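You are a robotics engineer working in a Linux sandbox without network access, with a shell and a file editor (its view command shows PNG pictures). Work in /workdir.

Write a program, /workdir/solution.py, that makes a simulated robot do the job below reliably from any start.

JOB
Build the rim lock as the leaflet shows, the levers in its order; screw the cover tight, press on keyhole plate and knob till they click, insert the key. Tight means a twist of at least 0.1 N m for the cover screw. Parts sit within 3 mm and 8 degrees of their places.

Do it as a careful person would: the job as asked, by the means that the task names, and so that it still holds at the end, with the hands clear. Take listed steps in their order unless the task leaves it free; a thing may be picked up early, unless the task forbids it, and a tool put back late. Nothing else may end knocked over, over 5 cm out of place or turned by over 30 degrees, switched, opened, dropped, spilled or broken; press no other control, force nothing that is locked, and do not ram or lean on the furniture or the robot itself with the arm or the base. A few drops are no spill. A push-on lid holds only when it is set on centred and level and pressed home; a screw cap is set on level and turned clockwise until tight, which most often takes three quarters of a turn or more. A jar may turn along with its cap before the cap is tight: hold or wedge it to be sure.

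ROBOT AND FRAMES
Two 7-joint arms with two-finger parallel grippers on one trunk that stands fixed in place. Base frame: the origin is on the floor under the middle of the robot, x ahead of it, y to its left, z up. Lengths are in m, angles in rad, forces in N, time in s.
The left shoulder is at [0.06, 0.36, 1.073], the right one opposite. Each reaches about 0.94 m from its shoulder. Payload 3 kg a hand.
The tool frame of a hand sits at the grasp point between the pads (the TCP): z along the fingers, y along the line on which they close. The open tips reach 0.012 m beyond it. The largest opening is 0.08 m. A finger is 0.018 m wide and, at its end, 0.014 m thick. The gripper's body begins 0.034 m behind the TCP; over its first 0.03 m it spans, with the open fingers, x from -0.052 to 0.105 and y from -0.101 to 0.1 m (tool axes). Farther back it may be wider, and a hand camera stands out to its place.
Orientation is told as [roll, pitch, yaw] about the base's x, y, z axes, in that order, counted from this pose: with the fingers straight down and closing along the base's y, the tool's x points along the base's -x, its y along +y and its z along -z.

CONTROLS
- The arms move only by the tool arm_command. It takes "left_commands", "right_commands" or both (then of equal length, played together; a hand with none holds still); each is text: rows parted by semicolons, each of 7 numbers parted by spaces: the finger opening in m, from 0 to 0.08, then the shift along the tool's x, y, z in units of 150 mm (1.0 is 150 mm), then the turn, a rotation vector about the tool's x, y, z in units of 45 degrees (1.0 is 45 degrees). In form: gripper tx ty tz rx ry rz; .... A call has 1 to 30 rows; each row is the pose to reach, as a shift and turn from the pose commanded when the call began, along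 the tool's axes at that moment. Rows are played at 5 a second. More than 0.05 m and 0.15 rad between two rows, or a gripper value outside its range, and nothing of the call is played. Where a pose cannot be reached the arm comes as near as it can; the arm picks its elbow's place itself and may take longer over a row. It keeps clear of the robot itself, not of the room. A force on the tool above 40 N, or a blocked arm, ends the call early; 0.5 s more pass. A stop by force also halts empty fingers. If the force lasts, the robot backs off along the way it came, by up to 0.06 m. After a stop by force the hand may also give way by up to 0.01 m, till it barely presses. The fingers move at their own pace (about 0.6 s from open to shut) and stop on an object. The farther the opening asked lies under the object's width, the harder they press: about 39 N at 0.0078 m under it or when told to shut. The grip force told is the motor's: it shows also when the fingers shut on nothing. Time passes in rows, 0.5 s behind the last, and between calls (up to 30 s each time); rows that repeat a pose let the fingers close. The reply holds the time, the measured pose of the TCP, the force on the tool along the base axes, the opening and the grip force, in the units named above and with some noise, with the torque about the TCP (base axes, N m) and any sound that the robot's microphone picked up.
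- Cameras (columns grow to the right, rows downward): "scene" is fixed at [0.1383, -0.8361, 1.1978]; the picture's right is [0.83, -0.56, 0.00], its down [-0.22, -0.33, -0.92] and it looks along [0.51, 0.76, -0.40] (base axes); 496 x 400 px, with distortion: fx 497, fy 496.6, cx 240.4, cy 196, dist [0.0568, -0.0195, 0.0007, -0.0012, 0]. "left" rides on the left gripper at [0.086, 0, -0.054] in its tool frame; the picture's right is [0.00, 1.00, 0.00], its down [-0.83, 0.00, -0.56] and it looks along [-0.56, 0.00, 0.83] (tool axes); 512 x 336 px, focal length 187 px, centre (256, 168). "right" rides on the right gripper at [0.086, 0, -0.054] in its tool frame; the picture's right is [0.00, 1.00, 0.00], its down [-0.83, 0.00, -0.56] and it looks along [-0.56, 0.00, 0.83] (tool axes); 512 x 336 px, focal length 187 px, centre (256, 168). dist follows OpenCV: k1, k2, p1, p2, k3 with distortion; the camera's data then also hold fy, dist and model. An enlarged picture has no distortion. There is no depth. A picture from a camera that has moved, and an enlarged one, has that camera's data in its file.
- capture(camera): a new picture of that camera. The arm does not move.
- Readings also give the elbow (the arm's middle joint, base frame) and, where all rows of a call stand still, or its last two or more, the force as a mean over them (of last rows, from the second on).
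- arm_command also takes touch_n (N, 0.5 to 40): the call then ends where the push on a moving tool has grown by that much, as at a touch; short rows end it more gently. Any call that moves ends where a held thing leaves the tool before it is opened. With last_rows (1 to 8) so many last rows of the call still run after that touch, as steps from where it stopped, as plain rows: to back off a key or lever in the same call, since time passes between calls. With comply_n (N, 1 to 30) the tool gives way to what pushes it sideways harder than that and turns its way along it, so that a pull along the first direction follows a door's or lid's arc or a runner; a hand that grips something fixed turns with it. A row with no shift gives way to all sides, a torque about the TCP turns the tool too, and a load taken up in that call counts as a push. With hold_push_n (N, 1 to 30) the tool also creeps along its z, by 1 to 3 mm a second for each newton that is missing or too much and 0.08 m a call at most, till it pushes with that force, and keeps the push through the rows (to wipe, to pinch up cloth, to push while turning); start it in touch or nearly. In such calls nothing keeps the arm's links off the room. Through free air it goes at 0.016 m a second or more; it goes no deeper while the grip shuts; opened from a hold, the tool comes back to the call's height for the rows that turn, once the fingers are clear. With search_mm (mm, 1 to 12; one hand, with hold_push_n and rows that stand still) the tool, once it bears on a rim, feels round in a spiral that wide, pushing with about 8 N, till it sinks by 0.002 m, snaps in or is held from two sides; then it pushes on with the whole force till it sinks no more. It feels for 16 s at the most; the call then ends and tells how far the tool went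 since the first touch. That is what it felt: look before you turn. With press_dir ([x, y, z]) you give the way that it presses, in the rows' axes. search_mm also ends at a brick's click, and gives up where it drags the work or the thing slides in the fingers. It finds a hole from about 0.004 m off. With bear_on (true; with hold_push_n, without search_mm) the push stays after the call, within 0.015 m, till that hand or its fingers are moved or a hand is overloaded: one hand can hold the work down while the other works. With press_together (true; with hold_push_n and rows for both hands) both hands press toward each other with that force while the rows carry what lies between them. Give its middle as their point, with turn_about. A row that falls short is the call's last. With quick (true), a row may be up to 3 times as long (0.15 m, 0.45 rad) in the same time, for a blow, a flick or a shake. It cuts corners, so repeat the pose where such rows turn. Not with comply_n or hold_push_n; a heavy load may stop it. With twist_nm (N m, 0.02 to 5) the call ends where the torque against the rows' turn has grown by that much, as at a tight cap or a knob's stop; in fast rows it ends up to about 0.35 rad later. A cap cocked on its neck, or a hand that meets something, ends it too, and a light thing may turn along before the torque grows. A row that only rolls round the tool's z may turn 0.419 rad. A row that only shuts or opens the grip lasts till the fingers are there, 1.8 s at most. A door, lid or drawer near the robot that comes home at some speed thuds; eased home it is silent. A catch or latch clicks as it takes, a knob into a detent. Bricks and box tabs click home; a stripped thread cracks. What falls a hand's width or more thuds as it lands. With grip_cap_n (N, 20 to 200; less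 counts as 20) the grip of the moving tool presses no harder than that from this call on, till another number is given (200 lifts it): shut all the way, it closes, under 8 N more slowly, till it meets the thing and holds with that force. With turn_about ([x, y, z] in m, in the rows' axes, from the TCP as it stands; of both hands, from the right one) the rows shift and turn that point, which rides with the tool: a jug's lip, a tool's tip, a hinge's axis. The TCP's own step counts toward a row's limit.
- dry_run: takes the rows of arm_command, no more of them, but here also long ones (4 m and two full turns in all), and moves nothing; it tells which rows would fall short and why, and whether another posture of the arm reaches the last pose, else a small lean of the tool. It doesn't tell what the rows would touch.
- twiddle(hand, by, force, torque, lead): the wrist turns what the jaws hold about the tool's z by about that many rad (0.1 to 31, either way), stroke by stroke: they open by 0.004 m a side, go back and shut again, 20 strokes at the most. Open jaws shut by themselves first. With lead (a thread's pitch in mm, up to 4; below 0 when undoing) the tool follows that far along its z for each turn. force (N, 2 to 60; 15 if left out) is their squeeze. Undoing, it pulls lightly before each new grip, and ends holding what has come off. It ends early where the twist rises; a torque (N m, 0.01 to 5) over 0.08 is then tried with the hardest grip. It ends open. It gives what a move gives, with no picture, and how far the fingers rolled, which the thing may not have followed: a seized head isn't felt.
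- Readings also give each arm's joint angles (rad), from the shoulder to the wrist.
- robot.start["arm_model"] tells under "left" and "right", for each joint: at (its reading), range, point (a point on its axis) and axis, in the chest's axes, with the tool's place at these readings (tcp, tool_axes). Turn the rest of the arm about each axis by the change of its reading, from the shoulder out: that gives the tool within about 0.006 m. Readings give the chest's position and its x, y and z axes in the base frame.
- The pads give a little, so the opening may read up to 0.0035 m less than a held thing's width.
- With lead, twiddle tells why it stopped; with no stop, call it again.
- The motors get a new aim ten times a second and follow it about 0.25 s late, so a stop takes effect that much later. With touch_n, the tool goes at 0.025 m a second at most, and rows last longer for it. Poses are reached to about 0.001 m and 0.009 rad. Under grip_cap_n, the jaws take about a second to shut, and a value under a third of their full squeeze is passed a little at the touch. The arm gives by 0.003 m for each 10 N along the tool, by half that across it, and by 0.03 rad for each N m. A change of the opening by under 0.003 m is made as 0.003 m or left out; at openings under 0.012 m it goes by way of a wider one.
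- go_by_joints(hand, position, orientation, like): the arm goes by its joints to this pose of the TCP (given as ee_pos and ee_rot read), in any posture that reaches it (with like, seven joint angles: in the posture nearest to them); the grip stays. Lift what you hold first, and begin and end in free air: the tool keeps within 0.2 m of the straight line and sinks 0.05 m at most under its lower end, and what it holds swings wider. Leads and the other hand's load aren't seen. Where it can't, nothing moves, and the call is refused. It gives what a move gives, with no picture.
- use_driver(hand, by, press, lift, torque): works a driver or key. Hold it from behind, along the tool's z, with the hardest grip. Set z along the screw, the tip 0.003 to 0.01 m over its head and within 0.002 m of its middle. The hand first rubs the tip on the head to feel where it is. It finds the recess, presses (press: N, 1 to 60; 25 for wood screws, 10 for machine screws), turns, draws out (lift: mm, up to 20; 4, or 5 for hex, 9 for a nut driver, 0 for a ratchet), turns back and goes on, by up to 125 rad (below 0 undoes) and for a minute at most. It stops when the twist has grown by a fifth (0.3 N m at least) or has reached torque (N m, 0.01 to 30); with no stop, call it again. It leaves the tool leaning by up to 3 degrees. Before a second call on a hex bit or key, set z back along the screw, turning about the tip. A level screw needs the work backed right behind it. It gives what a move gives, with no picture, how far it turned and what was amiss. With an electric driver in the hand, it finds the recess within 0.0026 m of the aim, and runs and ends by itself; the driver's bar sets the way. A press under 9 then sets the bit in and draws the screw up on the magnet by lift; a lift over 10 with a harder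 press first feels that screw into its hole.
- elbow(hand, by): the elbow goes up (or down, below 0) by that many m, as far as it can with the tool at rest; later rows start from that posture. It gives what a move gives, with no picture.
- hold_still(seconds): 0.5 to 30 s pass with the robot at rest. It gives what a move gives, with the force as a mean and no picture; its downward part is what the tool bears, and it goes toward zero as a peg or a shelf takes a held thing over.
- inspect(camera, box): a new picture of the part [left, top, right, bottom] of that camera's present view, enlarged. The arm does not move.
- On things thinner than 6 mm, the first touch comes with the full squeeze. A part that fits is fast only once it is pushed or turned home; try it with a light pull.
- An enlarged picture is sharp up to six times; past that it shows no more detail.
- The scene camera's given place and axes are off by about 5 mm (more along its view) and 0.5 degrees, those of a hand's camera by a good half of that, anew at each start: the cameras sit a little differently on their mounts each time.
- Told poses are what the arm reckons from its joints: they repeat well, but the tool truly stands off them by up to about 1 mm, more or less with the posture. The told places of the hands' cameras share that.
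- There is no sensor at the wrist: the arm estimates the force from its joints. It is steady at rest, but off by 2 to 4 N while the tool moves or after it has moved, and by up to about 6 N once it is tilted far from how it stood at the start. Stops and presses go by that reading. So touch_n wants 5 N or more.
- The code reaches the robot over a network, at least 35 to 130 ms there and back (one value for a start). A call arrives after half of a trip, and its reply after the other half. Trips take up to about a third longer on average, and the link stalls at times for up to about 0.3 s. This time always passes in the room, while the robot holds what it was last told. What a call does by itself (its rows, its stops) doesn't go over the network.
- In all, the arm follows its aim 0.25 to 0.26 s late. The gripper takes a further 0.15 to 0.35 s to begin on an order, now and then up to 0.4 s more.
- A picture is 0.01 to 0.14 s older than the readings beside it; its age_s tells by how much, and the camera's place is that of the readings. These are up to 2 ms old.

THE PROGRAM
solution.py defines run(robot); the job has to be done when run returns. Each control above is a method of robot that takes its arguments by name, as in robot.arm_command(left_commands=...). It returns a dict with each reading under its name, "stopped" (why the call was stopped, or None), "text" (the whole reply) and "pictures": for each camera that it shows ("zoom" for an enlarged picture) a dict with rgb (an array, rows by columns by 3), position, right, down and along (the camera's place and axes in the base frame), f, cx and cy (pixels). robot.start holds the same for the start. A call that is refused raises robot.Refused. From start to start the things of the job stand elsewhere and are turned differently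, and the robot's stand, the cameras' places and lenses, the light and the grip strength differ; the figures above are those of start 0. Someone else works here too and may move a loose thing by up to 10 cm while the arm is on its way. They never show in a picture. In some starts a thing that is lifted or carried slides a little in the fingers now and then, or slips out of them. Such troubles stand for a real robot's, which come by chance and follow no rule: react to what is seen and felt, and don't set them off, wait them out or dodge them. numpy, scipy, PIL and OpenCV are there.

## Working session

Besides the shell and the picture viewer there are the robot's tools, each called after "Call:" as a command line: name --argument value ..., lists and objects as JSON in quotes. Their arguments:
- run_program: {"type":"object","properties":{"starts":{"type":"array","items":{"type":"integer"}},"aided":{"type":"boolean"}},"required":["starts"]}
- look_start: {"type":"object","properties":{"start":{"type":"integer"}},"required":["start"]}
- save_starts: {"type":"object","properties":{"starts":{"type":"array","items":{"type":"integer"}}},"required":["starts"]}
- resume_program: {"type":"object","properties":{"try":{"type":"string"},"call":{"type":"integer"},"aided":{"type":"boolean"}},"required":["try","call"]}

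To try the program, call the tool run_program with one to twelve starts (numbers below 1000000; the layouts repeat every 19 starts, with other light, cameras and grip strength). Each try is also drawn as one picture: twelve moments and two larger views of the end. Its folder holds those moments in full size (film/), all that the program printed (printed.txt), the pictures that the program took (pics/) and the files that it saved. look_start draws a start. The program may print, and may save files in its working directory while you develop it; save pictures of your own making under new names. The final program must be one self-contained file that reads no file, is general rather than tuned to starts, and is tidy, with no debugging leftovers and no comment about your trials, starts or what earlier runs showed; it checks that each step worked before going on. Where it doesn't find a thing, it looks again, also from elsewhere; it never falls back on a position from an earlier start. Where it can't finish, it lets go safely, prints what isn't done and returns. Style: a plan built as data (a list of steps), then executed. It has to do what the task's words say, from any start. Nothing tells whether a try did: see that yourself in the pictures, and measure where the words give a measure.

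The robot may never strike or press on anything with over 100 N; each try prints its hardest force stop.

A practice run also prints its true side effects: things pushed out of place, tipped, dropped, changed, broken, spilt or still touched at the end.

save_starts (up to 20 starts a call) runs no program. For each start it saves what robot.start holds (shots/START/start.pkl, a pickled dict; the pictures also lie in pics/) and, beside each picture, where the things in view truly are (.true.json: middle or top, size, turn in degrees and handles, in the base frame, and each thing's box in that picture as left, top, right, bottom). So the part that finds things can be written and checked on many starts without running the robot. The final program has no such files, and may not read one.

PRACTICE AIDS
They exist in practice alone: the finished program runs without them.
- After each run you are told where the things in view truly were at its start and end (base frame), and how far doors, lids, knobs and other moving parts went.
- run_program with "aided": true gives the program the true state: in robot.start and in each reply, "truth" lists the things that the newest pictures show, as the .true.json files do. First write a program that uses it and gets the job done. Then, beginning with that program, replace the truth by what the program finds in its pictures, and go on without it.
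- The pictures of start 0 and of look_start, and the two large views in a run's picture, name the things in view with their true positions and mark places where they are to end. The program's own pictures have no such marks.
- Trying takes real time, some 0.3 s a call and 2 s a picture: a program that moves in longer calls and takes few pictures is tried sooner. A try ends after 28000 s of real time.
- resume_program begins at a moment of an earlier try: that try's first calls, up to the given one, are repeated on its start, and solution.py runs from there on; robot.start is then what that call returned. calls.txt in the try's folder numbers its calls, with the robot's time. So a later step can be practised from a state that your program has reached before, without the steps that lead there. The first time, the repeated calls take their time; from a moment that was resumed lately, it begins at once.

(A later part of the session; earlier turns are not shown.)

```bash
cd /workdir; cp -r src w/src_v9; cat src/g_locksmith.py
```

```text
from f_lookout import *

# ----------------------------------------------------------------------------
# The skills
# ----------------------------------------------------------------------------


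@dataclass
class Seat:
    """Where a part belongs in the case.

    It has to be lined up from `entry` mm above, and is home when it bears less than `slack` mm
    above. `mates` are points of fitted parts, as (name, point), that it follows. A part that
    would hide the case is held `aside` by that many mm for the cameras. One that might stay on
    the rim of its hole unnoticed is given a `wiggle`. Its middle may show `play` mm off.
    """
    pose: np.ndarray
    entry: float
    slack: float = 3.0
    mates: tuple = ()
    aside: float = 0.0
    snaps: bool = False
    wiggle: bool = False
    play: float = 2.7


class Locksmith:
    """The left hand brings the parts from its side and watches; the right one builds."""

    CRUISE = TABLE + 110
    COMFORT, MOST_SLIDE = 780.0, 44.0
    FAR_POINTS = {"rack": (-26, 44, 0), "case": (26, 54, 0)}
    NUDGES = [(0, 0, 0), (0, 0, 0), (1, 0, 0), (0, 1, 0), (-1, 0, 0), (0, -1, 0)]
    SPINS = 9 * [(0, 0, 9)]
    PRESS, TIGHT, PITCH = 32.0, 0.25, 1.25
    OFFERED, HANDY = shift(635, 20, TABLE + 60) @ turn("x", 50), shift(615, 40, TABLE) @ DRIVER.rests()[1]
    HOLDS = {"left": (shift(z=117) @ turn("x", -105) @ turn("z", -90) @ DOWN @ shift(z=-3.5), 25),
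             "right": (shift(z=176) @ DOWN, 32)}

    def __init__(self, robot):
        self.robot, self.bench = robot, Bench()
        self.left, self.right = Arm(robot, "left"), Arm(robot, "right")
        self.lookout = Lookout(self.bench, (self.left, self.right))
        self.seats, self.homes, self.lever_order, self.clicked = {}, {}, None, set()
        self.holder = self.held = self.grasp = None
        self.stops = 0

    def attempt(self, step):
        """Does a step, going at it afresh after each setback; tells whether it is done."""
        missing, self.stops = None, 0
        for count in range(step.tries):
            try:
                self.make_room()
                if missing:
                    self.find(missing, count)
                step.skill(self, *step.arguments)
                return True
            except (Setback, self.robot.Refused) as setback:
                print(f"{step.label}: {setback}")
                missing = getattr(setback, "missing", None)
        return False

    def stand_back(self):
        """Puts down what is held and takes both hands clear of the work."""
        for action in (self.make_room, self.put_back, lambda: self.held and self.let_go(8),
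                       lambda: self.park(self.left), lambda: self.park(self.right)):
            try:
                action()
            except (Setback, self.robot.Refused) as setback:
                print(f"while standing back: {setback}")

    # -- getting about

    def other(self, arm):
        return self.left if arm is self.right else self.right

    def carry(self, arm, *targets, **options):
        """Moves an arm; a part that it holds goes along."""
        done = arm.move(*targets, **options)
        self.note_hold()
        return done

    def note_hold(self):
        """Notes where the held part is, or about where it has fallen."""
        if not self.held:
            return
        name, arm, grasp = self.held, self.holder, self.grasp
        place = arm.pose @ inverse(grasp.tool)
        if arm.width > 1.5 and "left the tool" not in arm.text:
            self.bench.loose[name] = place
            return
        self.holder = self.held = None
        fall = Relief(self.bench.bodies(name), 0.5).clearance(apply(place, KINDS[name].shape.points))
        self.bench.loose[name] = next((end for end in (grasp.source, grasp.target) if apart(end, place) < 8),
                                      lifted(place, -fall))
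        near = apart(grasp.target, place) < 8
        raise Setback(f"the {name} slipped out of the {arm.side} hand", None if near else name)

    def travel(self, arm, goal, opening=None, via=()):
        """Goes to the goal over all that is in the way, and feels its way down among the things.

        A part is carried no higher than needed. The fingers take the opening before they come down.
        """
        points = np.vstack([finger_points(arm.width)[::6], PALM_SKIN[::3]])
        start, height, without = arm.aim, max(arm.aim[2, 3], goal[2, 3]), []
        if arm is self.holder:
            points = np.vstack([points, apply(inverse(self.grasp.tool), KINDS[self.held].shape.points[::3])])
            without = [self.held]
        elif apart(start, goal) > 40:
            height = max(height, self.CRUISE)
        relief = Relief(self.bench.bodies(*without), 8.0)
        ends = [lifted(end, height - end[2, 3]) for end in (start, *via, goal)]
        path = [ends[0], *chain(*(arm.way(*leg, 6.0, 3.0) for leg in zip(ends, ends[1:])))]
        rise = max(0.0, 9 + 15 * min(self.stops, 3) - min(relief.clearance(apply(tool, points)) for tool in path))
        first, *between, last = (arm.within_reach(lifted(end, rise)) for end in ends)
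        over = lifted(goal, np.clip(self.CRUISE - goal[2, 3], 0, last[2, 3] - goal[2, 3]))
        free = self.carry(arm, first, first, *between, last, last, over)
        arm.take_bearings()
        if free and opening is not None:
            arm.set_opening(opening)
        if free and over[2, 3] > goal[2, 3] + 0.1:
            free = self.carry(arm, goal, step=5, touch_n=12)
        if not free:
            self.stops += 1
            raise Setback(f"the {arm.side} arm was stopped on its way")

    def park(self, arm):
        if np.abs(arm.aim - arm.parking).max() > 3:
            self.travel(arm, arm.parking)

    def make_room(self):
        """Parks an arm that was in the other one's way, or that has come to the end of a joint."""
        for arm in (self.right, self.left):
            trouble, arm.text = arm.text, ""
            if "other arm" in trouble:
                self.park(self.other(arm))
            elif "at its end" in trouble:
                arm.unwind()
                self.note_hold()

    def give_way(self, arm, place, distance):
        if apart(arm.aim, place) < distance:
            self.park(arm)

    def watch(self, place):
        """Puts the left camera where it sees this place from the side, under the right hand."""
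        goal = flat(*place[:2, 3], 850, -50) @ shift(x=-240 - 30 * min(self.stops, 2)) @ turn("y", -20) @ DOWN
        if np.abs(self.left.aim - goal).max() > 15:
            self.travel(self.left, goal)
        self.left.set_opening(80)

    # -- finding things

    def take_stock(self):
        for arm in (self.left, self.right):
            arm.opening = 80.0
            arm.move(lifted(arm.aim, max(0, 1040 - arm.aim[2, 3])), flat(680, 235 * arm.sign, 1040) @ DOWN)
        for arm in (self.left, self.right):
            viewpoints = [flat(x, y * arm.sign, z, yaw * arm.sign) @ DOWN for x, y, z, yaw in
                          ((680, 235, 1040, 0), (700, 300, 1000, -35), (720, 200, 1060, 25), (620, 260, 960, 0))]
            if not any(arm.move(viewpoint) and arm.calibrate() for viewpoint in viewpoints):
                raise Setback(f"the {arm.side} camera does not show its fingers clearly")
            if not any(arm.move(viewpoint) and self.lookout.survey(arm) for viewpoint in viewpoints):
                raise Setback(f"not all parts were found on the {arm.side}")

    def read_leaflet(self):
        arm = self.right
        self.left.move(flat(620, 330, 1000) @ DOWN)
        for x, y, z, pitch in ((720, -70, 1090, 30), (740, 0, 1060, 40), (740, -180, 1040, 40)):
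            arm.move(flat(x, y, z) @ turn("y", -pitch) @ DOWN)
            self.lever_order = self.lookout.read_leaflet(arm)
            if self.lever_order:
                return
        raise Setback("the leaflet could not be read")

    def circle(self, arm, point, height, back, swings):
        """Takes the arm to viewpoints round a point, one after the other."""
        heading = np.degrees(np.arctan2(*(point - arm.shoulder)[1::-1]))
        for swing in swings:
            viewpoint = flat(*point[:2], height, heading + swing) @ shift(x=-back) @ DOWN
            self.travel(arm, arm.within_reach(viewpoint), 80)
            yield

    def find(self, name, count):
        """Searches round a thing's last known place from two sides; the higher the count, the wider."""
        self.put_back()
        shape, last = KINDS[name].shape, self.bench.pose(name)
        middle = apply(last, shape.middle)
        arm = self.left if middle[1] > 60 else self.right
        self.park(self.other(arm))
        reach = 100 + 20 * count + 0.7 * shape.radius
        area = (max(middle[0] - reach, 540), min(middle[0] + reach, 990), middle[1] - reach, middle[1] + reach)
        swings = (45, -15) if count % 2 else (-45, 15)
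        pictures = [self.lookout.overview(arm, area)
                    for _ in self.circle(arm, middle, TABLE + 70 + reach, reach - 70, swings)]
        carrier = self.bench.carrier_of(name)
        for place in self.lookout.spot(pictures, carrier, area)[:1] if carrier else ():
            self.bench.put(carrier, place)
            if apart(last, self.bench.pose(name)) > 5:
                return
        fits = []
        for place in self.lookout.spot(pictures, name, area, self.likely_places(name))[:3]:
            pictures = [arm.look(apply(place, shape.corners), 8)
                        for _ in self.circle(arm, apply(place, shape.middle), self.CRUISE, 10, (-35, 35))]
            fit = self.lookout.confirm(pictures, name, place)
            if self.lookout.is_itself(pictures, name, fit.pose):
                fits.append(fit)
                if fit.score > self.lookout.CLEAR:
                    break
        best = max(fits, key=lambda fit: fit.score, default=None)
        if best is None or best.share < self.lookout.SEEN:
            raise Setback(f"the {name} was not found", name)
        self.bench.put(name, best.pose)

    def likely_places(self, name):
        """Where a part is if it has dropped back into the rack or into its seat."""
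        places = [self.bench.pose("rack") @ RACK_PLACES[name]] if name in RACK_PLACES else []
        return places + ([self.target_of(name)] if name in self.seats else [])

    # -- taking and leaving things

    def approach(self, arm, name, choose):
        """Comes over a thing and looks at it; gives a grasp for where it lies now, with the hand turned as it is."""
        grasp = choose()
        for _ in range(3):
            if grasp is None:
                raise Setback(f"no way to take the {name}", name)
            tool = grasp.source @ grasp.tool
            over = lifted(tool, np.clip(68 + (tool - tool @ MOUNT)[2, 3], 30, 70))
            self.travel(arm, over, max(grasp.opening, 30))
            self.lookout.check(arm, name)
            kept, grasp = replace(grasp, source=KINDS[name].nearest(self.bench.pose(name), grasp.source)), choose()
            if grasp and grasp.is_under(over):
                return grasp
            if kept.is_under(over) and Planner(self.bench, name).has_room(
                    arm, kept.source @ kept.tool, [kept.opening], Planner.TIGHT):
                return kept
        raise Setback(f"the {name} does not lie still")

    def take(self, arm, name, choose):
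        grasp = self.approach(arm, name, choose)
        tool = grasp.source @ grasp.tool
        arm.opening = grasp.opening
        if arm.move(lifted(tool, 30), lifted(tool, 14)):
            arm.lower(arm.pose[2, 3] - tool[2, 3] + grasp.grip.sink)
        if arm.pose[2, 3] > tool[2, 3] + max(2, 0.35 * (grasp.grip.level - grasp.grip.tips)):
            arm.move(lifted(tool, 30))
            raise Setback(f"the fingers met something on their way to the {name}", name)
        if not arm.grip(grasp.grip.width):
            arm.set_opening(grasp.opening)
            arm.move(lifted(tool, 30))
            raise Setback(f"the fingers did not shut on the {name}", name)
        self.holder, self.held, self.grasp = arm, name, grasp
        self.homes.setdefault(name, grasp.source)
        grasp.target = grasp.source if grasp.target is None else grasp.target
        grasp.tool = inverse(grasp.source) @ lifted(tool, arm.pose[2, 3] - tool[2, 3])

    def let_go(self, gap):
        """Takes the push off the held part, opens by the gap and rises."""
        arm = self.holder
        self.note_hold()
        self.holder = self.held = None
        if np.linalg.norm((arm.pose - arm.aim)[:3, 3]) > 1.5:
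            arm.play([pose(arm.pose[:3, 3], arm.aim[:3, :3])])
        arm.set_opening(arm.width + gap)
        arm.move(lifted(arm.aim, 30), step=8)

    def lay_down(self, place, gap):
        arm, name, tool = self.holder, self.held, place @ self.grasp.tool
        self.travel(arm, lifted(tool, 8))
        arm.lower(8.5)
        if arm.pose[2, 3] > tool[2, 3] + 6.5:
            self.carry(arm, lifted(arm.aim, 10))
            raise Setback(f"the {name} met something as it was laid down")
        self.let_go(gap)
        self.bench.loose[name] = place

    def put_back(self):
        """Leaves the held part on the bare table if it stands there, else where it was taken."""
        if not self.held:
            return
        if self.held == "screwdriver":
            return self.lay_driver_down()
        arm, grasp, planner = self.holder, self.grasp, Planner(self.bench, self.held)
        self.park(self.other(arm))
        place = None
        if planner.kind.stands and planner.suits(grasp, lifted(pose(), 0.5)):
            place = planner.free_place(pose(), (arm, grasp))
        self.lay_down(grasp.source if place is None else place, grasp.opening - grasp.grip.width)

    def slide(self, arm, name, distance):
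        """Draws a thing toward the arm along the table."""
        self.take(arm, name, lambda: Planner(self.bench, name).slide(arm, distance))
        grasp = self.grasp
        arm.move(grasp.target @ inverse(grasp.source) @ arm.aim, step=4)
        self.bench.put(name, arm.pose @ inverse(grasp.tool))
        self.let_go(6)

    def drag(self, name):
        """Frees a hemmed-in part by pressing on it with the shut fingers and drawing it along."""
        arm = self.left if self.bench.pose(name)[1, 3] > 60 else self.right
        found = Planner(self.bench, name).drag(arm)
        if found:
            tool, move = found
            self.park(self.other(arm))
            self.travel(arm, lifted(tool, 10), 0)
            arm.lower(14)
            arm.move(pose(move) @ arm.aim, step=2, hold_push_n=6)
            arm.aim = arm.pose
            arm.move(lifted(arm.aim, 30), step=8)
            self.bench.loose[name] = pose(move) @ self.bench.pose(name)

    def draw_near(self, name):
        """Slides the rack or the case till its farthest place is in easy reach of the right hand."""
        distance = apart(self.bench.pose(name) @ pose(self.FAR_POINTS[name]), pose(self.right.shoulder))
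< truncated lines 316-397 >
...ght.reaches(turned) else [])

    def line_up(self, name):
        """Brings the held part over its seat, by what both cameras see of it and of the lock."""
        arm, corners = self.right, KINDS[name].shape.corners
        for _ in range(3):
            views = self.lookout.view_lock((arm, self.left), apply(self.bench.pose(name), corners))
            fit = self.lookout.in_hand(views, name, arm.pose, self.grasp)
            if fit.share < self.lookout.SEEN:
                self.put_back()
                raise Setback(f"the {name} was not in the hand as it was taken")
            self.grasp.tool = inverse(fit.pose) @ arm.pose
            self.note_hold()
            for mate in {mate for mate, _ in self.seats[name].mates}:
                seen = self.lookout.in_lock(views, mate, self.bench.pose(mate), 0.3)
                if seen.share > self.lookout.SEEN:
                    self.note_built(mate, seen.pose)
            goal, points = self.hover_for(name), apply(fit.pose, corners)
            if np.linalg.norm(apply(goal @ inverse(arm.pose), points) - points, axis=1).max() < 4:
                return
            self.carry(arm, goal)

    def insert(self, name):
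        """Lowers the held part into its seat; where it bears too early, looks and tries again."""
        arm, seat = self.right, self.seats[name]
        self.give_way(self.left, self.target_of(name), 210)
        self.bring_over(self.hover_for(name))
        self.watch(self.target_of(name))
        hides_yaw = KINDS[name].period and not KINDS[name].shows_yaw
        for x, y, spin in self.NUDGES + (self.SPINS if hides_yaw else []):
            self.grasp.tool = turn("z", spin) @ self.grasp.tool
            self.line_up(name)
            home = shift(x, y) @ self.aim_for(name)
            if apart(arm.aim, home) > 8:
                self.carry(arm, lifted(home, seat.entry + 4), step=15)
            arm.settle(lifted(home, seat.entry + 1), 0.25)
            arm.lower(seat.entry + 3)
            if seat.wiggle:
                arm.wiggle()
            self.note_hold()
            if arm.pose[2, 3] < home[2, 3] + seat.slack:
                return
            above = lifted(arm.aim, home[2, 3] + seat.entry + 4 - arm.aim[2, 3])
            self.carry(arm, above, above, self.hover_for(name), step=8)
            if not Planner(self.bench, name).has_room(arm, home, [arm.width], Planner.BRUSHING):
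                break
        self.put_back()
        raise Setback(f"the {name} did not go into its place")

    def look_at(self, place, points):
        """Both hands' views of these points at a place in the lock."""
        arm = self.right
        if np.linalg.norm((arm.aim - place)[:3, 3]) > 125:
            self.give_way(self.left, place, 210)
            self.travel(arm, flat(*place[:2, 3], TABLE + 120) @ DOWN)
        self.watch(place)
        return self.lookout.view_lock((arm, self.left), points)

    def sits(self, name):
        """Measures a part that should be in its seat, and notes where it is."""
        kind, place = KINDS[name], self.bench.pose(name)
        self.bench.built[name] = self.seats[name].pose
        try:
            views = self.look_at(place, apply(place, kind.shape.corners))
        finally:
            del self.bench.built[name]
        seat = kind.nearest(self.bench.pose("case") @ self.seats[name].pose, place)
        fit = self.lookout.in_lock(views, name, seat, 1.0)
        if fit.share < self.lookout.SEEN or not self.lookout.is_itself([views[0][1]], name, fit.pose):
            raise Setback(f"the {name} does not show in its place", name)
        middle = pose(kind.shape.middle)
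        error = to_vector(inverse(kind.nearest(seat, fit.pose) @ middle) @ fit.pose @ middle)
        self.bench.loose[name] = fit.pose
        return np.linalg.norm(error[:3]) < self.seats[name].play and np.degrees(np.linalg.norm(error[3:])) < 7

    def seated_tool(self, name):
        """The tool's pose with the held part exactly in its seat, whatever its mates do."""
        seat = self.bench.pose("case") @ self.seats[name].pose
        return KINDS[name].nearest(seat, self.bench.pose(name)) @ self.grasp.tool

    def straighten(self, name):
        """Shifts a part that has clicked home to the middle of its play, without lifting it."""
        arm = self.right
        self.take(arm, name, lambda: next(Planner(self.bench, name).grasps(arm, self.bench.pose(name), None), None))
        arm.move(shift(*(self.seated_tool(name) - arm.pose)[:2, 3]) @ arm.aim, step=1)

    def fit(self, name, seat):
        """Puts a part into the case, unless it has fallen into its seat by itself."""
        self.seats[name], arm = seat, self.right
        if self.held != name or self.holder is not arm:
            self.put_back()
        if not self.held:
            if np.linalg.norm((self.bench.pose(name) - self.target_of(name))[:3, 3]) < 8 and self.sits(name):
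                return self.note_built(name, self.bench.pose(name))
            (self.straighten if name in self.clicked else self.fetch)(name)
        if name not in self.clicked:
            clicks = arm.clicks
            self.insert(name)
            if seat.snaps and arm.clicks == clicks:
                arm.press(self.seated_tool(name), self.PRESS)
            if seat.snaps and arm.clicks > clicks:
                self.clicked.add(name)
        self.let_go(Planner.RELEASE)
        if not self.sits(name):
            raise Setback(f"the {name} does not sit right")
        self.note_built(name, self.bench.pose(name))

    def fit_lever(self, level, seat):
        self.fit(self.lever_order[level], seat)

    def stand_over(self, name, tips):
        """The handiest upright pose of the right hand over a fitted part, its tips at this height in the case."""
        place = self.bench.pose("case") @ shift(*self.bench.built[name][:2, 3], tips + TIP_REACH)
        tools = [place @ turn("z", yaw) @ DOWN for yaw in range(0, 360, 15)]
        relief = Relief(self.bench.bodies(name), 1.5)
        roomy = [tool for tool in tools if relief.clearance(apply(tool, finger_points(19))) > 0.2]
        return min(roomy or tools, key=self.right.strain)

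    def press_home(self, name):
        """Presses on a part with shut fingers till it clicks, unless it has done so already."""
        if name in self.clicked:
            return
        arm, clicks = self.right, self.right.clicks
        top = self.bench.built[name][2, 3] + KINDS[name].height()
        self.travel(arm, self.stand_over(name, top + 30), 30)
        self.lookout.view_lock([arm], apply(self.bench.pose(name), KINDS[name].shape.corners))
        over = self.stand_over(name, top + 12)
        self.travel(arm, over, 0)
        arm.lower(14)
        arm.press(over, self.PRESS)
        arm.move(lifted(arm.aim, 30), step=8)
        if arm.clicks == clicks:
            raise Setback(f"the {name} did not click")
        self.clicked.add(name)

    # -- driving screws

    def see_driver(self, views, swing):
        fit = self.lookout.driver_in_hand(views, self.holder.pose, self.grasp, swing)
        if fit.share < self.lookout.SEEN:
            raise Setback("the screwdriver does not show in the hand")
        self.grasp.tool = inverse(fit.pose) @ self.holder.pose
        self.note_hold()
        return fit.pose

    def pass_driver(self):
        """Hands the screwdriver to the other hand in the air."""
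        giver, taker, grasp = self.holder, self.other(self.holder), self.grasp
        hold, width = self.HOLDS[taker.side]
        self.give_way(taker, self.OFFERED @ hold, 200)
        offered = DRIVER.nearest(self.OFFERED, self.OFFERED @ self.HOLDS[giver.side][0] @ inverse(grasp.tool))
        self.travel(giver, offered @ grasp.tool)
        self.travel(taker, self.OFFERED @ hold @ shift(z=-55), width + 16)
        views = [(arm, arm.look(apply(offered, DRIVER.shape.corners), 10)) for arm in (giver, taker)]
        place = DRIVER.nearest(self.see_driver(views, 14), self.OFFERED)
        taker.move(place @ hold @ shift(z=-45))
        taken = taker.move(place @ hold, step=5, touch_n=8) and taker.grip(width)
        if taken:
            self.holder, grasp.tool = taker, inverse(place) @ taker.pose
        free = self.other(self.holder)
        free.set_opening(50)
        free.move(free.aim @ shift(z=-70), step=15)
        giver.read(self.robot.hold_still(seconds=0.5))
        self.note_hold()
        if not taken:
            raise Setback(f"the {taker.side} hand did not get the screwdriver")

    def wields_driver(self):
        return self.held == "screwdriver" and self.grasp.tool[2, 2] < -0.9

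    def room_near(self, place):
        """The nearest pose to this one in which the screwdriver lies free, with room for the left hand."""
        planner, hold = Planner(self.bench, "screwdriver"), self.HOLDS["left"][0]
        places = (pose(move) @ place for move in sorted(grid((32, 8), (16, 8)), key=np.linalg.norm))
        return next((near for near in places
                     if planner.lies_free(near) and planner.has_room(self.left, near @ hold, [37], Planner.ROOMY)),
                    place)

    def move_driver(self, place):
        """Lays the screwdriver in or near this place, with either hand."""
        place = self.room_near(place)
        for arm in (self.left, self.right):
            def choose():
                return next(Planner(self.bench, "screwdriver").grasps(arm, self.bench.pose("screwdriver"), place), None)

            if choose():
                self.park(self.other(arm))
                self.take(arm, "screwdriver", choose)
                return self.lay_down(place, 8)
        raise Setback("no way to take the screwdriver", "screwdriver")

    def take_driver(self):
        """Gets the screwdriver into the right hand from behind; the left one picks it up by its neck for that."""
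        def choose():
            grasps = Planner(self.bench, "screwdriver").grasps(self.left, self.bench.pose("screwdriver"), None)
            return next((grasp for grasp in grasps if grasp.grip.width == self.HOLDS["left"][1]
                         and grasp.tool[2, 0] < 0 and 0.2 < grasp.tool[2, 2] < 0.5), None)

        self.put_back()
        grasp = choose()
        if grasp is None or grasp.opening < grasp.grip.width + 7:
            self.move_driver(self.HANDY)
        self.park(self.right)
        self.take(self.left, "screwdriver", choose)
        self.pass_driver()

    def lay_driver_down(self):
        """Lays the screwdriver near its own place if the hand reaches that, with the hand above it."""
        if self.wields_driver():
            self.pass_driver()
        arm, tool = self.holder, self.grasp.tool
        self.park(self.other(arm))
        for wanted in (self.homes["screwdriver"], self.HANDY, self.grasp.source):
            near = self.room_near(wanted)
            place = min((near @ turn("z", roll) for roll in range(360)), key=lambda rolled: (rolled @ tool)[2, 2])
            if arm.reaches(lifted(place @ tool, 60)):
                break
        self.lay_down(place, 8)
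        self.bench.loose["screwdriver"] = near

    def return_driver(self):
        """Lays the screwdriver back where it was first taken, and looks whether it lies there."""
        def strays():
            misses = apply(self.bench.pose("screwdriver") - home, [(0, 0, 0), (0, 0, DRIVER.height())])
            return np.linalg.norm(misses, axis=1).max() > 42

        home = self.homes["screwdriver"]
        self.put_back()
        if strays():
            self.move_driver(home)
        self.park(self.right)
        self.travel(self.left, self.left.within_reach(
            lifted(self.bench.pose("screwdriver") @ self.HOLDS["left"][0], 70)), 50)
        self.lookout.check(self.left, "screwdriver")
        if strays():
            raise Setback("the screwdriver does not lie in its place")

    def head_gap(self, name):
        """How far a screw's head is known to stand above the cover."""
        return self.bench.built[name][2, 3] + 11 - LID

    def over_head(self, name, height):
        """The upright pose of the right hand that puts the screwdriver's tip so high over a screw's head."""
        tip = apply(self.bench.pose(name), (0, 0, SCREW.height() + height))
        return pose(tip) @ DOWN @ pose(-inverse(self.grasp.tool)[:3, 3])

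    def measure_screw(self, name, views):
        """Notes how high a screw stands; it can only have gone down."""
        case, seat = self.bench.pose("case"), self.bench.built[name]
        span = max(self.head_gap(name), 0) / 2 + 0.9
        fit = self.lookout.in_lock(views, name, case @ shift(*seat[:2, 3], LID - 12 + span), 0.9, span)
        if fit.share < self.lookout.SEEN:
            self.bench.loose[name] = case @ self.bench.built.pop(name)
            raise Setback(f"the {name} does not show in its place", name)
        self.bench.built[name] = shift(*seat[:2, 3], (inverse(case) @ fit.pose)[2, 3])

    def turns_left(self, name):
        return max(self.head_gap(name), 0) / self.PITCH + 1

    def run_in(self, name):
        """Turns a screw down with the fingers, which feel for the cover first and stay just above it."""
        if name not in self.bench.built:
            self.fit(name, self.seats[name])
        arm, tool = self.right, self.stand_over(name, LID)
        self.give_way(self.left, tool, 350)
        self.travel(arm, lifted(tool, 14), 19)
        arm.lower(17, 5)
        cover = arm.pose[2, 3] - tool[2, 3]
        if cover < 2.5:
            arm.settle(lifted(tool, cover + 1.0), 0.4, 3)
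            arm.screw(SCREW.grips[0].width, self.turns_left(name))
        arm.move(lifted(arm.aim, 30), step=8)
        place = self.bench.pose(name)
        self.measure_screw(name, self.look_at(place, apply(place, SCREW.shape.corners)))

    def view_screw(self, name):
        """Measures the screwdriver's tip from over a screw, and the screw too."""
        arm, place = self.right, self.bench.pose(name)
        self.give_way(self.left, place, 170)
        self.travel(arm, self.over_head(name, 16))
        self.watch(place)
        views = self.lookout.view_lock((arm, self.left), apply(place, lathe(0, 0, [(10, 8), (10, 55)])))
        self.see_driver(views, 0)
        self.measure_screw(name, views)

    def tighten(self, name):
        """Drives a screw till it stands the twist, then looks whether its head is on the cover."""
        arm = self.right
        if name not in self.bench.built:
            self.run_in(name)
        if not self.wields_driver():
            self.take_driver()
        self.view_screw(name)
        self.carry(arm, self.over_head(name, 9), step=8)
        arm.settle(self.over_head(name, 6), 0.4, 3)
        firm = arm.drive(self.turns_left(name) + 1, self.TIGHT)
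        self.carry(arm, lifted(arm.aim, 20), step=8)
        self.view_screw(name)
        if not firm or self.head_gap(name) > 0.9:
            raise Setback(f"the {name} is not tight yet")
```

```bash
cd /workdir; sed -n 312,400p src/g_locksmith.py; cat src/h_plan.py; cat dev.py; cat w/x_dev.py; cat build.py
```

```text
    def draw_near(self, name):
        """Slides the rack or the case till its farthest place is in easy reach of the right hand."""
        distance = apart(self.bench.pose(name) @ pose(self.FAR_POINTS[name]), pose(self.right.shoulder))
        distance = min(distance - self.COMFORT, self.MOST_SLIDE)
        if distance > 8 and Planner(self.bench, name).slide(self.right, distance):
            self.park(self.left)
            self.slide(self.right, name, distance)

    def relay(self, name, arms):
        """Lays a part where the right hand can take it further, upright if possible; tells whether an arm could."""
        kind, lying = KINDS[name], self.bench.pose(name)
        rests = [kind.righted(lying), *kind.rests()[1:]] if is_toppled(lying) else [pose()]
        for rest, arm in product(rests, arms):
            def choose():
                return Planner(self.bench, name).hand_over(arm, self.right, self.bench.pose(name),
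                                                           self.target_of(name), rest)

            if tilt_of(rest) < 135 and choose():
                self.park(self.other(arm))
                self.take(arm, name, choose)
                self.lay_down(self.grasp.target, 8)
                if not is_toppled(rest):
                    self.bench.loose[name] = self.grasp.target @ inverse(rest)
                return True
        return False

    def fetch(self, name):
        """Gets a part into the right hand, by way of a free place on the table where that is plainer."""
        def direct(source):
            return next(Planner(self.bench, name).grasps(self.right, source, self.target_of(name)), None)

        kind, plainest = KINDS[name], direct(None)
        if plainest is None:
            self.draw_near("case")
            raise Setback(f"no way to put the {name} in its place", "case")
        if self.bench.carrier_of(name) == "rack" and direct(self.bench.pose(name)) is None:
            self.draw_near("rack")
        for _ in range(4):
            toppled = is_toppled(self.bench.pose(name))
            grasp = None if toppled and kind.stands else direct(self.bench.pose(name))
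            if grasp:
                if not toppled and grasp.lean() > plainest.lean() + 4:
                    self.relay(name, [self.left])
                self.give_way(self.left, self.bench.pose(name), 300)
                return self.take(self.right, name, lambda: direct(self.bench.pose(name)))
            if not self.relay(name, [self.right, self.left] if toppled else [self.left, self.right]):
                if toppled or not kind.handles or not Planner(self.bench, name).slide(self.left, 70):
                    self.drag(name)
                    break
                self.park(self.right)
                self.slide(self.left, name, 70)
        raise Setback(f"no way to take the {name} to its place", name)

    # -- building

    def target_of(self, name):
        """A part's seat in the base frame, moved as far as its mates sit off their own seats."""
        seat, change = self.seats[name], np.eye(4)
        if seat.mates:
            planned = np.array([apply(self.seats[mate].pose, point) for mate, point in seat.mates])
            actual = np.array([apply(self.bench.built[mate], point) for mate, point in seat.mates])
            a, b = ((points - points.mean(0)) @ (1, 1j, 0) for points in (planned, actual))
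            angle = wrap(np.degrees(np.angle(np.vdot(a, b))), 90)
            change = shift(*actual.mean(0)[:2]) @ turn("z", angle) @ shift(*-planned.mean(0)[:2])
        return self.bench.pose("case") @ change @ seat.pose

    def aim_for(self, name):
        """The tool's pose with the held part in its seat."""
        return KINDS[name].nearest(self.target_of(name), self.grasp.target) @ self.grasp.tool

    def hover_for(self, name):
        seat, home = self.seats[name], self.aim_for(name)
        return pose(-seat.aside * upright(home)[:3, 0]) @ lifted(home, seat.entry + 4)

    def note_built(self, name, place):
        """Notes a part's measured place in the case, level and at its seat's height."""
        place = inverse(self.bench.pose("case")) @ place @ shift(z=KINDS[name].height())
        self.bench.loose.pop(name, None)
        self.bench.built[name] = flat(*place[:2, 3], self.seats[name].pose[2, 3], yaw_of(place))

    def bring_over(self, hover):
        """Carries the held part to this pose; it is turned beside the lock, not swung about above it."""
        back = (self.right.aim - hover)[:3, 3]
        turned = pose(back * 130 / max(np.linalg.norm(back), 130)) @ hover
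        self.travel(self.right, hover, via=[turned] if self.right.reaches(turned) else [])

    def line_up(self, name):
        """Brings the held part over its seat, by what both cameras see of it and of the lock."""
from g_locksmith import *

# ----------------------------------------------------------------------------
# The plan
# ----------------------------------------------------------------------------


class Step:
    def __init__(self, label, skill, *arguments, tries=8):
        self.label, self.skill, self.arguments, self.tries = label, skill, arguments, tries


def fitting(name, *seat, **options):
    return Step(f"fit the {name}", Locksmith.fit, name, Seat(*seat, **options))


def on(name, *points):
    return tuple((name, point) for point in points)


PLAN = [
    Step("find the parts", Locksmith.take_stock),
    Step("read the leaflet", Locksmith.read_leaflet),
    Step("draw the rack into reach", Locksmith.draw_near, "rack"),
    Step("draw the case into reach", Locksmith.draw_near, "case"),
    fitting("follower", flat(*HUB, FLOOR), 13),
    fitting("latch", flat(0.2, 22, FLOOR), 22),
    fitting("snib", flat(26, 54.5, FLOOR), 22),
    fitting("spring", flat(-28, 22, FLOOR), 10, slack=2.0),
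    fitting("bolt", flat(0.2, -14, FLOOR), 28),
    fitting("link", flat(-28.9, 22, 11.4), 10, mates=on("follower", (0, -16, 17)) + on("latch", (-8, 0, 17))),
    *(Step(f"fit lever {level + 1}", Locksmith.fit_lever, level, Seat(flat(*PIVOT, 6 + 3 * level), 25 - 3 * level))
      for level in range(len(LEVERS))),
    fitting("cover", flat(0, 0, RIM), 7, slack=2.4, aside=45),
    fitting("first screw", flat(*SCREW_POSTS[0], 22.2), 5, slack=1.4, wiggle=True),
    fitting("second screw", flat(*SCREW_POSTS[1], 22.2), 5, slack=1.4, wiggle=True),
    Step("run the first screw in", Locksmith.run_in, "first screw"),
    Step("run the second screw in", Locksmith.run_in, "second screw"),
    Step("tighten the first screw", Locksmith.tighten, "first screw", tries=12),
    Step("tighten the second screw", Locksmith.tighten, "second screw", tries=12),
    Step("put the screwdriver back", Locksmith.return_driver),
    fitting("spindle", flat(*HUB, 3.8), 24, slack=4, mates=on("follower", (-4, 0, 0), (4, 0, 0))),
    fitting("keyhole plate", flat(*KEYWAY, LID), 4.5, slack=2.4, snaps=True,
            mates=on("cover", (1, -38, 0), (19, -38, 0))),
    Step("press the keyhole plate till it clicks", Locksmith.press_home, "keyhole plate"),
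    fitting("rose", flat(*HUB, LID), 27, mates=on("spindle", (0, 0, 50))),
    fitting("key", flat(*KEYWAY, 1), 33, slack=4, play=5.5, mates=on("keyhole plate", (0, 0, 6))),
    fitting("knob", flat(*HUB, 36.8), 17.5, slack=5.5, snaps=True, mates=on("spindle", (-4, 0, 50), (4, 0, 50))),
    Step("press the knob till it clicks", Locksmith.press_home, "knob"),
]


def run(robot):
    locksmith, steps = Locksmith(robot), list(PLAN)
    while steps and locksmith.attempt(steps[0]):
        steps.pop(0)
    locksmith.stand_back()
    print("Not done: " + "; ".join(step.label for step in steps) if steps else "The rim lock is built.")
#!/usr/bin/env python3
"""usage: dev.py STOP [try step] [extra.py]: builds a dev solution.py; prints the call to resume at"""
import sys,pickle,zlib,base64,subprocess,glob
a=sys.argv[1:]; sk=[x[5:] for x in a if x.startswith('skip=')]; a=[x for x in a if not x.startswith('skip=')]; SK=[i for r in (sk[0].split(',') if sk else []) for i in range(int(r.split('-')[0]),int(r.split('-')[-1])+1)]; extra=[x for x in a if x.endswith('.py')]; a=[x for x in a if x not in extra]; st=''
if len(a)>1:
    raw=open(glob.glob(f'/workdir/runs/{a[1]}*')[0]+'/state%02d.pkl'%int(a[2]),'rb').read(); st=base64.b64encode(zlib.compress(raw)).decode(); print('resume',glob.glob(f'/workdir/runs/{a[1]}*')[0].split('/')[-1],'call',pickle.loads(raw)['n'])
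open('/workdir/w/x_cfg.py','w').write(f'STOP={a[0]}\nSKIP={SK}\nKEEP=True\nSTATE="{st}"\n')
subprocess.run(['python3','/workdir/build.py','/workdir/w/x_cfg.py','/workdir/w/x_dev.py',*extra])
import pickle,time,base64,zlib,re,sys
np.set_printoptions(suppress=True,linewidth=200,precision=2)
LOG=open('log.txt','w'); T0=time.time(); SPENT={}; CAP=[100*60]
_print=print
def log(*a): _print(*a,file=LOG,flush=True)
TN={'case':'rim lock case','bolt':'dead bolt','latch':'bevelled latch','follower':'brass follower','cover':'black lock cover','rose':'brass rose','spring':'latch spring','link':'copper link','snib':'snib slide','spindle':'square spindle','key':'long door key'}
class Counting:
    def __init__(s,r,n): s.r,s.n,s.start,s.truth,s.t=r,n,r.start,{},0; s.Refused=r.Refused
    def __getattr__(s,k):
        f=getattr(s.r,k)
        def g(**kw):
            if time.time()-T0>CAP[0]: CAP[0]=1e9; raise TimeoutError('real time cap')
            t0=time.time()
            try: o=f(**kw)
            except s.Refused as e: log('  REFUSED',k,e); raise
            s.n+=1; SPENT[k]=SPENT.get(k,0)+time.time()-t0
            tr=o.get('truth') or []
            for t in (tr.get('things',[]) if isinstance(tr,dict) else tr):
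                p=s.truth.get(t['name']); s.truth[t['name']]=t
                if p is None or np.abs(np.subtract(p['centre'],t['centre'])).max()>.0025 or abs(wrap(p['yaw']-t['yaw']))>3 or abs(p['tilt']-t['tilt'])>3: log('    TRUE',t['name'],np.array(t['centre'])*1e3,t['yaw'],t['tilt'])
            if k not in('inspect','capture'):
                h='left' if 'left_commands' in kw or kw.get('hand')=='left' else 'right'; s.t=o.get('t',0)
                extra=[l for l in o['text'].split('\n') if not re.match(r'(t:|(left|right)_(ee|wrist|moment|grip|grasp|joint|elbow)|chest|\w+ joints allow)',l)]
                log('  #%d %s %s rows=%d %s p=%s w=%.1f F=%s t=%.0f %s'%(s.n,k[:7],h[0],kw.get(h+'_commands','').count(';')+1,{a:b for a,b in kw.items() if 'commands' not in a} or '',np.array(o[h+'_ee_pos'])*1e3,o[h+'_gripper_width']*1e3,np.array(o[h+'_wrist_force']).round(1),s.t,' | '.join(extra)[:400]))
                if k=='use_driver': log('DRIVER stopped=',o['stopped'],{q:o[q] for q in o if not q.startswith(('left_','right_','chest','text','pictures','truth','stopped'))},o['right_moment'],np.degrees(o['right_ee_rot']),'real',round(time.time()-t0)); log('TEXT',' | '.join(extra))
            return o
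        return g
NF=[0]; _bf=best_fit
def kname(s): return next((n for n,k in KINDS.items() if k.shape is s),'closed' if s is CLOSED_CASE.shape else 'PALM' if s is PALM else 'FINGER')
def best_fit(pictures,shape,guesses,doubt,**o):
    f=_bf(pictures,shape,guesses,doubt,**o); name=kname(shape).split()[-1]; NF[0]+=1
    d=to_vector(inverse(guesses[0])@f.pose); who=sys._getframe(1).f_code.co_name
    if who=='follow': who=sys._getframe(2).f_code.co_name
    if who=='in_lock': who=sys._getframe(3).f_code.co_name
    log('  fit%d %s %s p=%s yaw %.1f tilt %.1f share %.2f n %d d0=%s %s'%(NF[0],who,name,f.pose[:3,3],yaw_of(f.pose),tilt_of(f.pose),f.share,f.count,d[:3],np.degrees(d[3:])))
    if KEEP and (who!='view_lock' or f.share<.6): pickle.dump(dict(name=name,pics=[dict(rgb=cv2.imencode('.jpg',p.rgb,[1,95,cv2.IMWRITE_JPEG_SAMPLING_FACTOR,cv2.IMWRITE_JPEG_SAMPLING_FACTOR_444])[1],f=p.focal,c=p.centre,camera=p.camera,blockers=[(kname(s),T) for s,T in p.blockers]) for p in pictures],guesses=guesses,doubt=doubt,o=o,pose=f.pose),open('fit%03d.pkl'%NF[0],'wb'))
    return f
def snapshot(w,i):
    st=dict(i=i,n=w.robot.n,loose=w.bench.loose,built=w.bench.built,order=w.lever_order,tints=w.lookout.tints,clicked=w.clicked,homes=w.homes,holder=w.holder and w.holder.side,held=w.held,grasp=w.held and {k:getattr(w.grasp,k) for k in('tool','source','target','opening')},arms=[{k:getattr(a,k) for k in('aim','opening','correction','offset')} for a in(w.left,w.right)])
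    pickle.dump(st,open('state%02d.pkl'%i,'wb'))
def restore(w,st):
    fix=lambda D:{k:from_vector(to_vector(v)) for k,v in D.items()}
    w.bench.loose.update(fix(st['loose'])); w.bench.built.update(fix(st['built'])); w.lever_order=st['order']; w.lookout.tints=st.get('tints',{}); w.clicked=st.get('clicked',set()); w.homes=st.get('homes',{})
    if st.get('held'): w.held=st['held']; w.holder=getattr(w,st['holder']); w.grasp=Grasp(KINDS[w.held].grips[0],**st['grasp'])
    w.right.read(w.robot.hold_still(seconds=0.5)); o=w.robot.hold_still(seconds=0.5)
    for a,d in zip((w.left,w.right),st['arms']): a.__dict__.update(d); a.read(o); np.abs(a.aim-a.pose).max()>2 and (print("REPLAY OFF",(a.aim-a.pose)[:3,3]),setattr(a,'aim',a.pose))
    for s in PLAN:
        if s.skill is Locksmith.fit: w.seats[s.arguments[0]]=s.arguments[1]
        if s.skill is Locksmith.fit_lever and w.lever_order: w.seats[w.lever_order[s.arguments[0]]]=s.arguments[1]
def print(*a): _print(*a); log('PRINT',*a)
def run(robot):
    st=pickle.loads(zlib.decompress(base64.b64decode(STATE))) if STATE else None
    w=Locksmith(Counting(robot,st['n'] if st else 0))
    if st: restore(w,st)
    log('BEGIN',time.strftime('%H:%M:%S')); fails=0
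    for i in range(st['i'] if st else 0,min(STOP,len(PLAN))):
        if i in SKIP: continue
        log('STEP',i,PLAN[i].label,'real',round(time.time()-T0),'cpu',round(time.process_time()),{k:round(v) for k,v in SPENT.items()})
        try: ok=w.attempt(PLAN[i])
        except Exception: import traceback; print('CRASH',traceback.format_exc()[-500:]); ok=False; fails-=i>1
        if not ok:
            print('FAILED',i); fails+=1
            if i<2 or fails>1 or CAP[0]>1e8: break
            try: w.put_back()
            except Setback as e: print(e)
        snapshot(w,i+1)
    if 'after' in globals(): after(w)
    w.stand_back(); log('END',time.strftime('%H:%M:%S'),{k:round(v) for k,v in SPENT.items()})
    _print('end',time.strftime('%H:%M'),round(time.time()-T0),'s')
#!/usr/bin/env python3
"""usage: build.py [extra dev files...]  -> solution.py"""
import sys,glob,re
out=[]
for f in sorted(glob.glob('/workdir/src/[a-z]_*.py'))+sys.argv[1:]:
    s=open(f).read()
    s=re.sub(r'^from [a-z]_\w+ import \*\n','',s,flags=re.M)
    out.append(s.strip('\n')+'\n')
open('/workdir/solution.py','w').write('\n\n'.join(out))
compile(open('/workdir/solution.py').read(),'solution.py','exec')
print(sum(o.count('\n') for o in out),'lines')
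```

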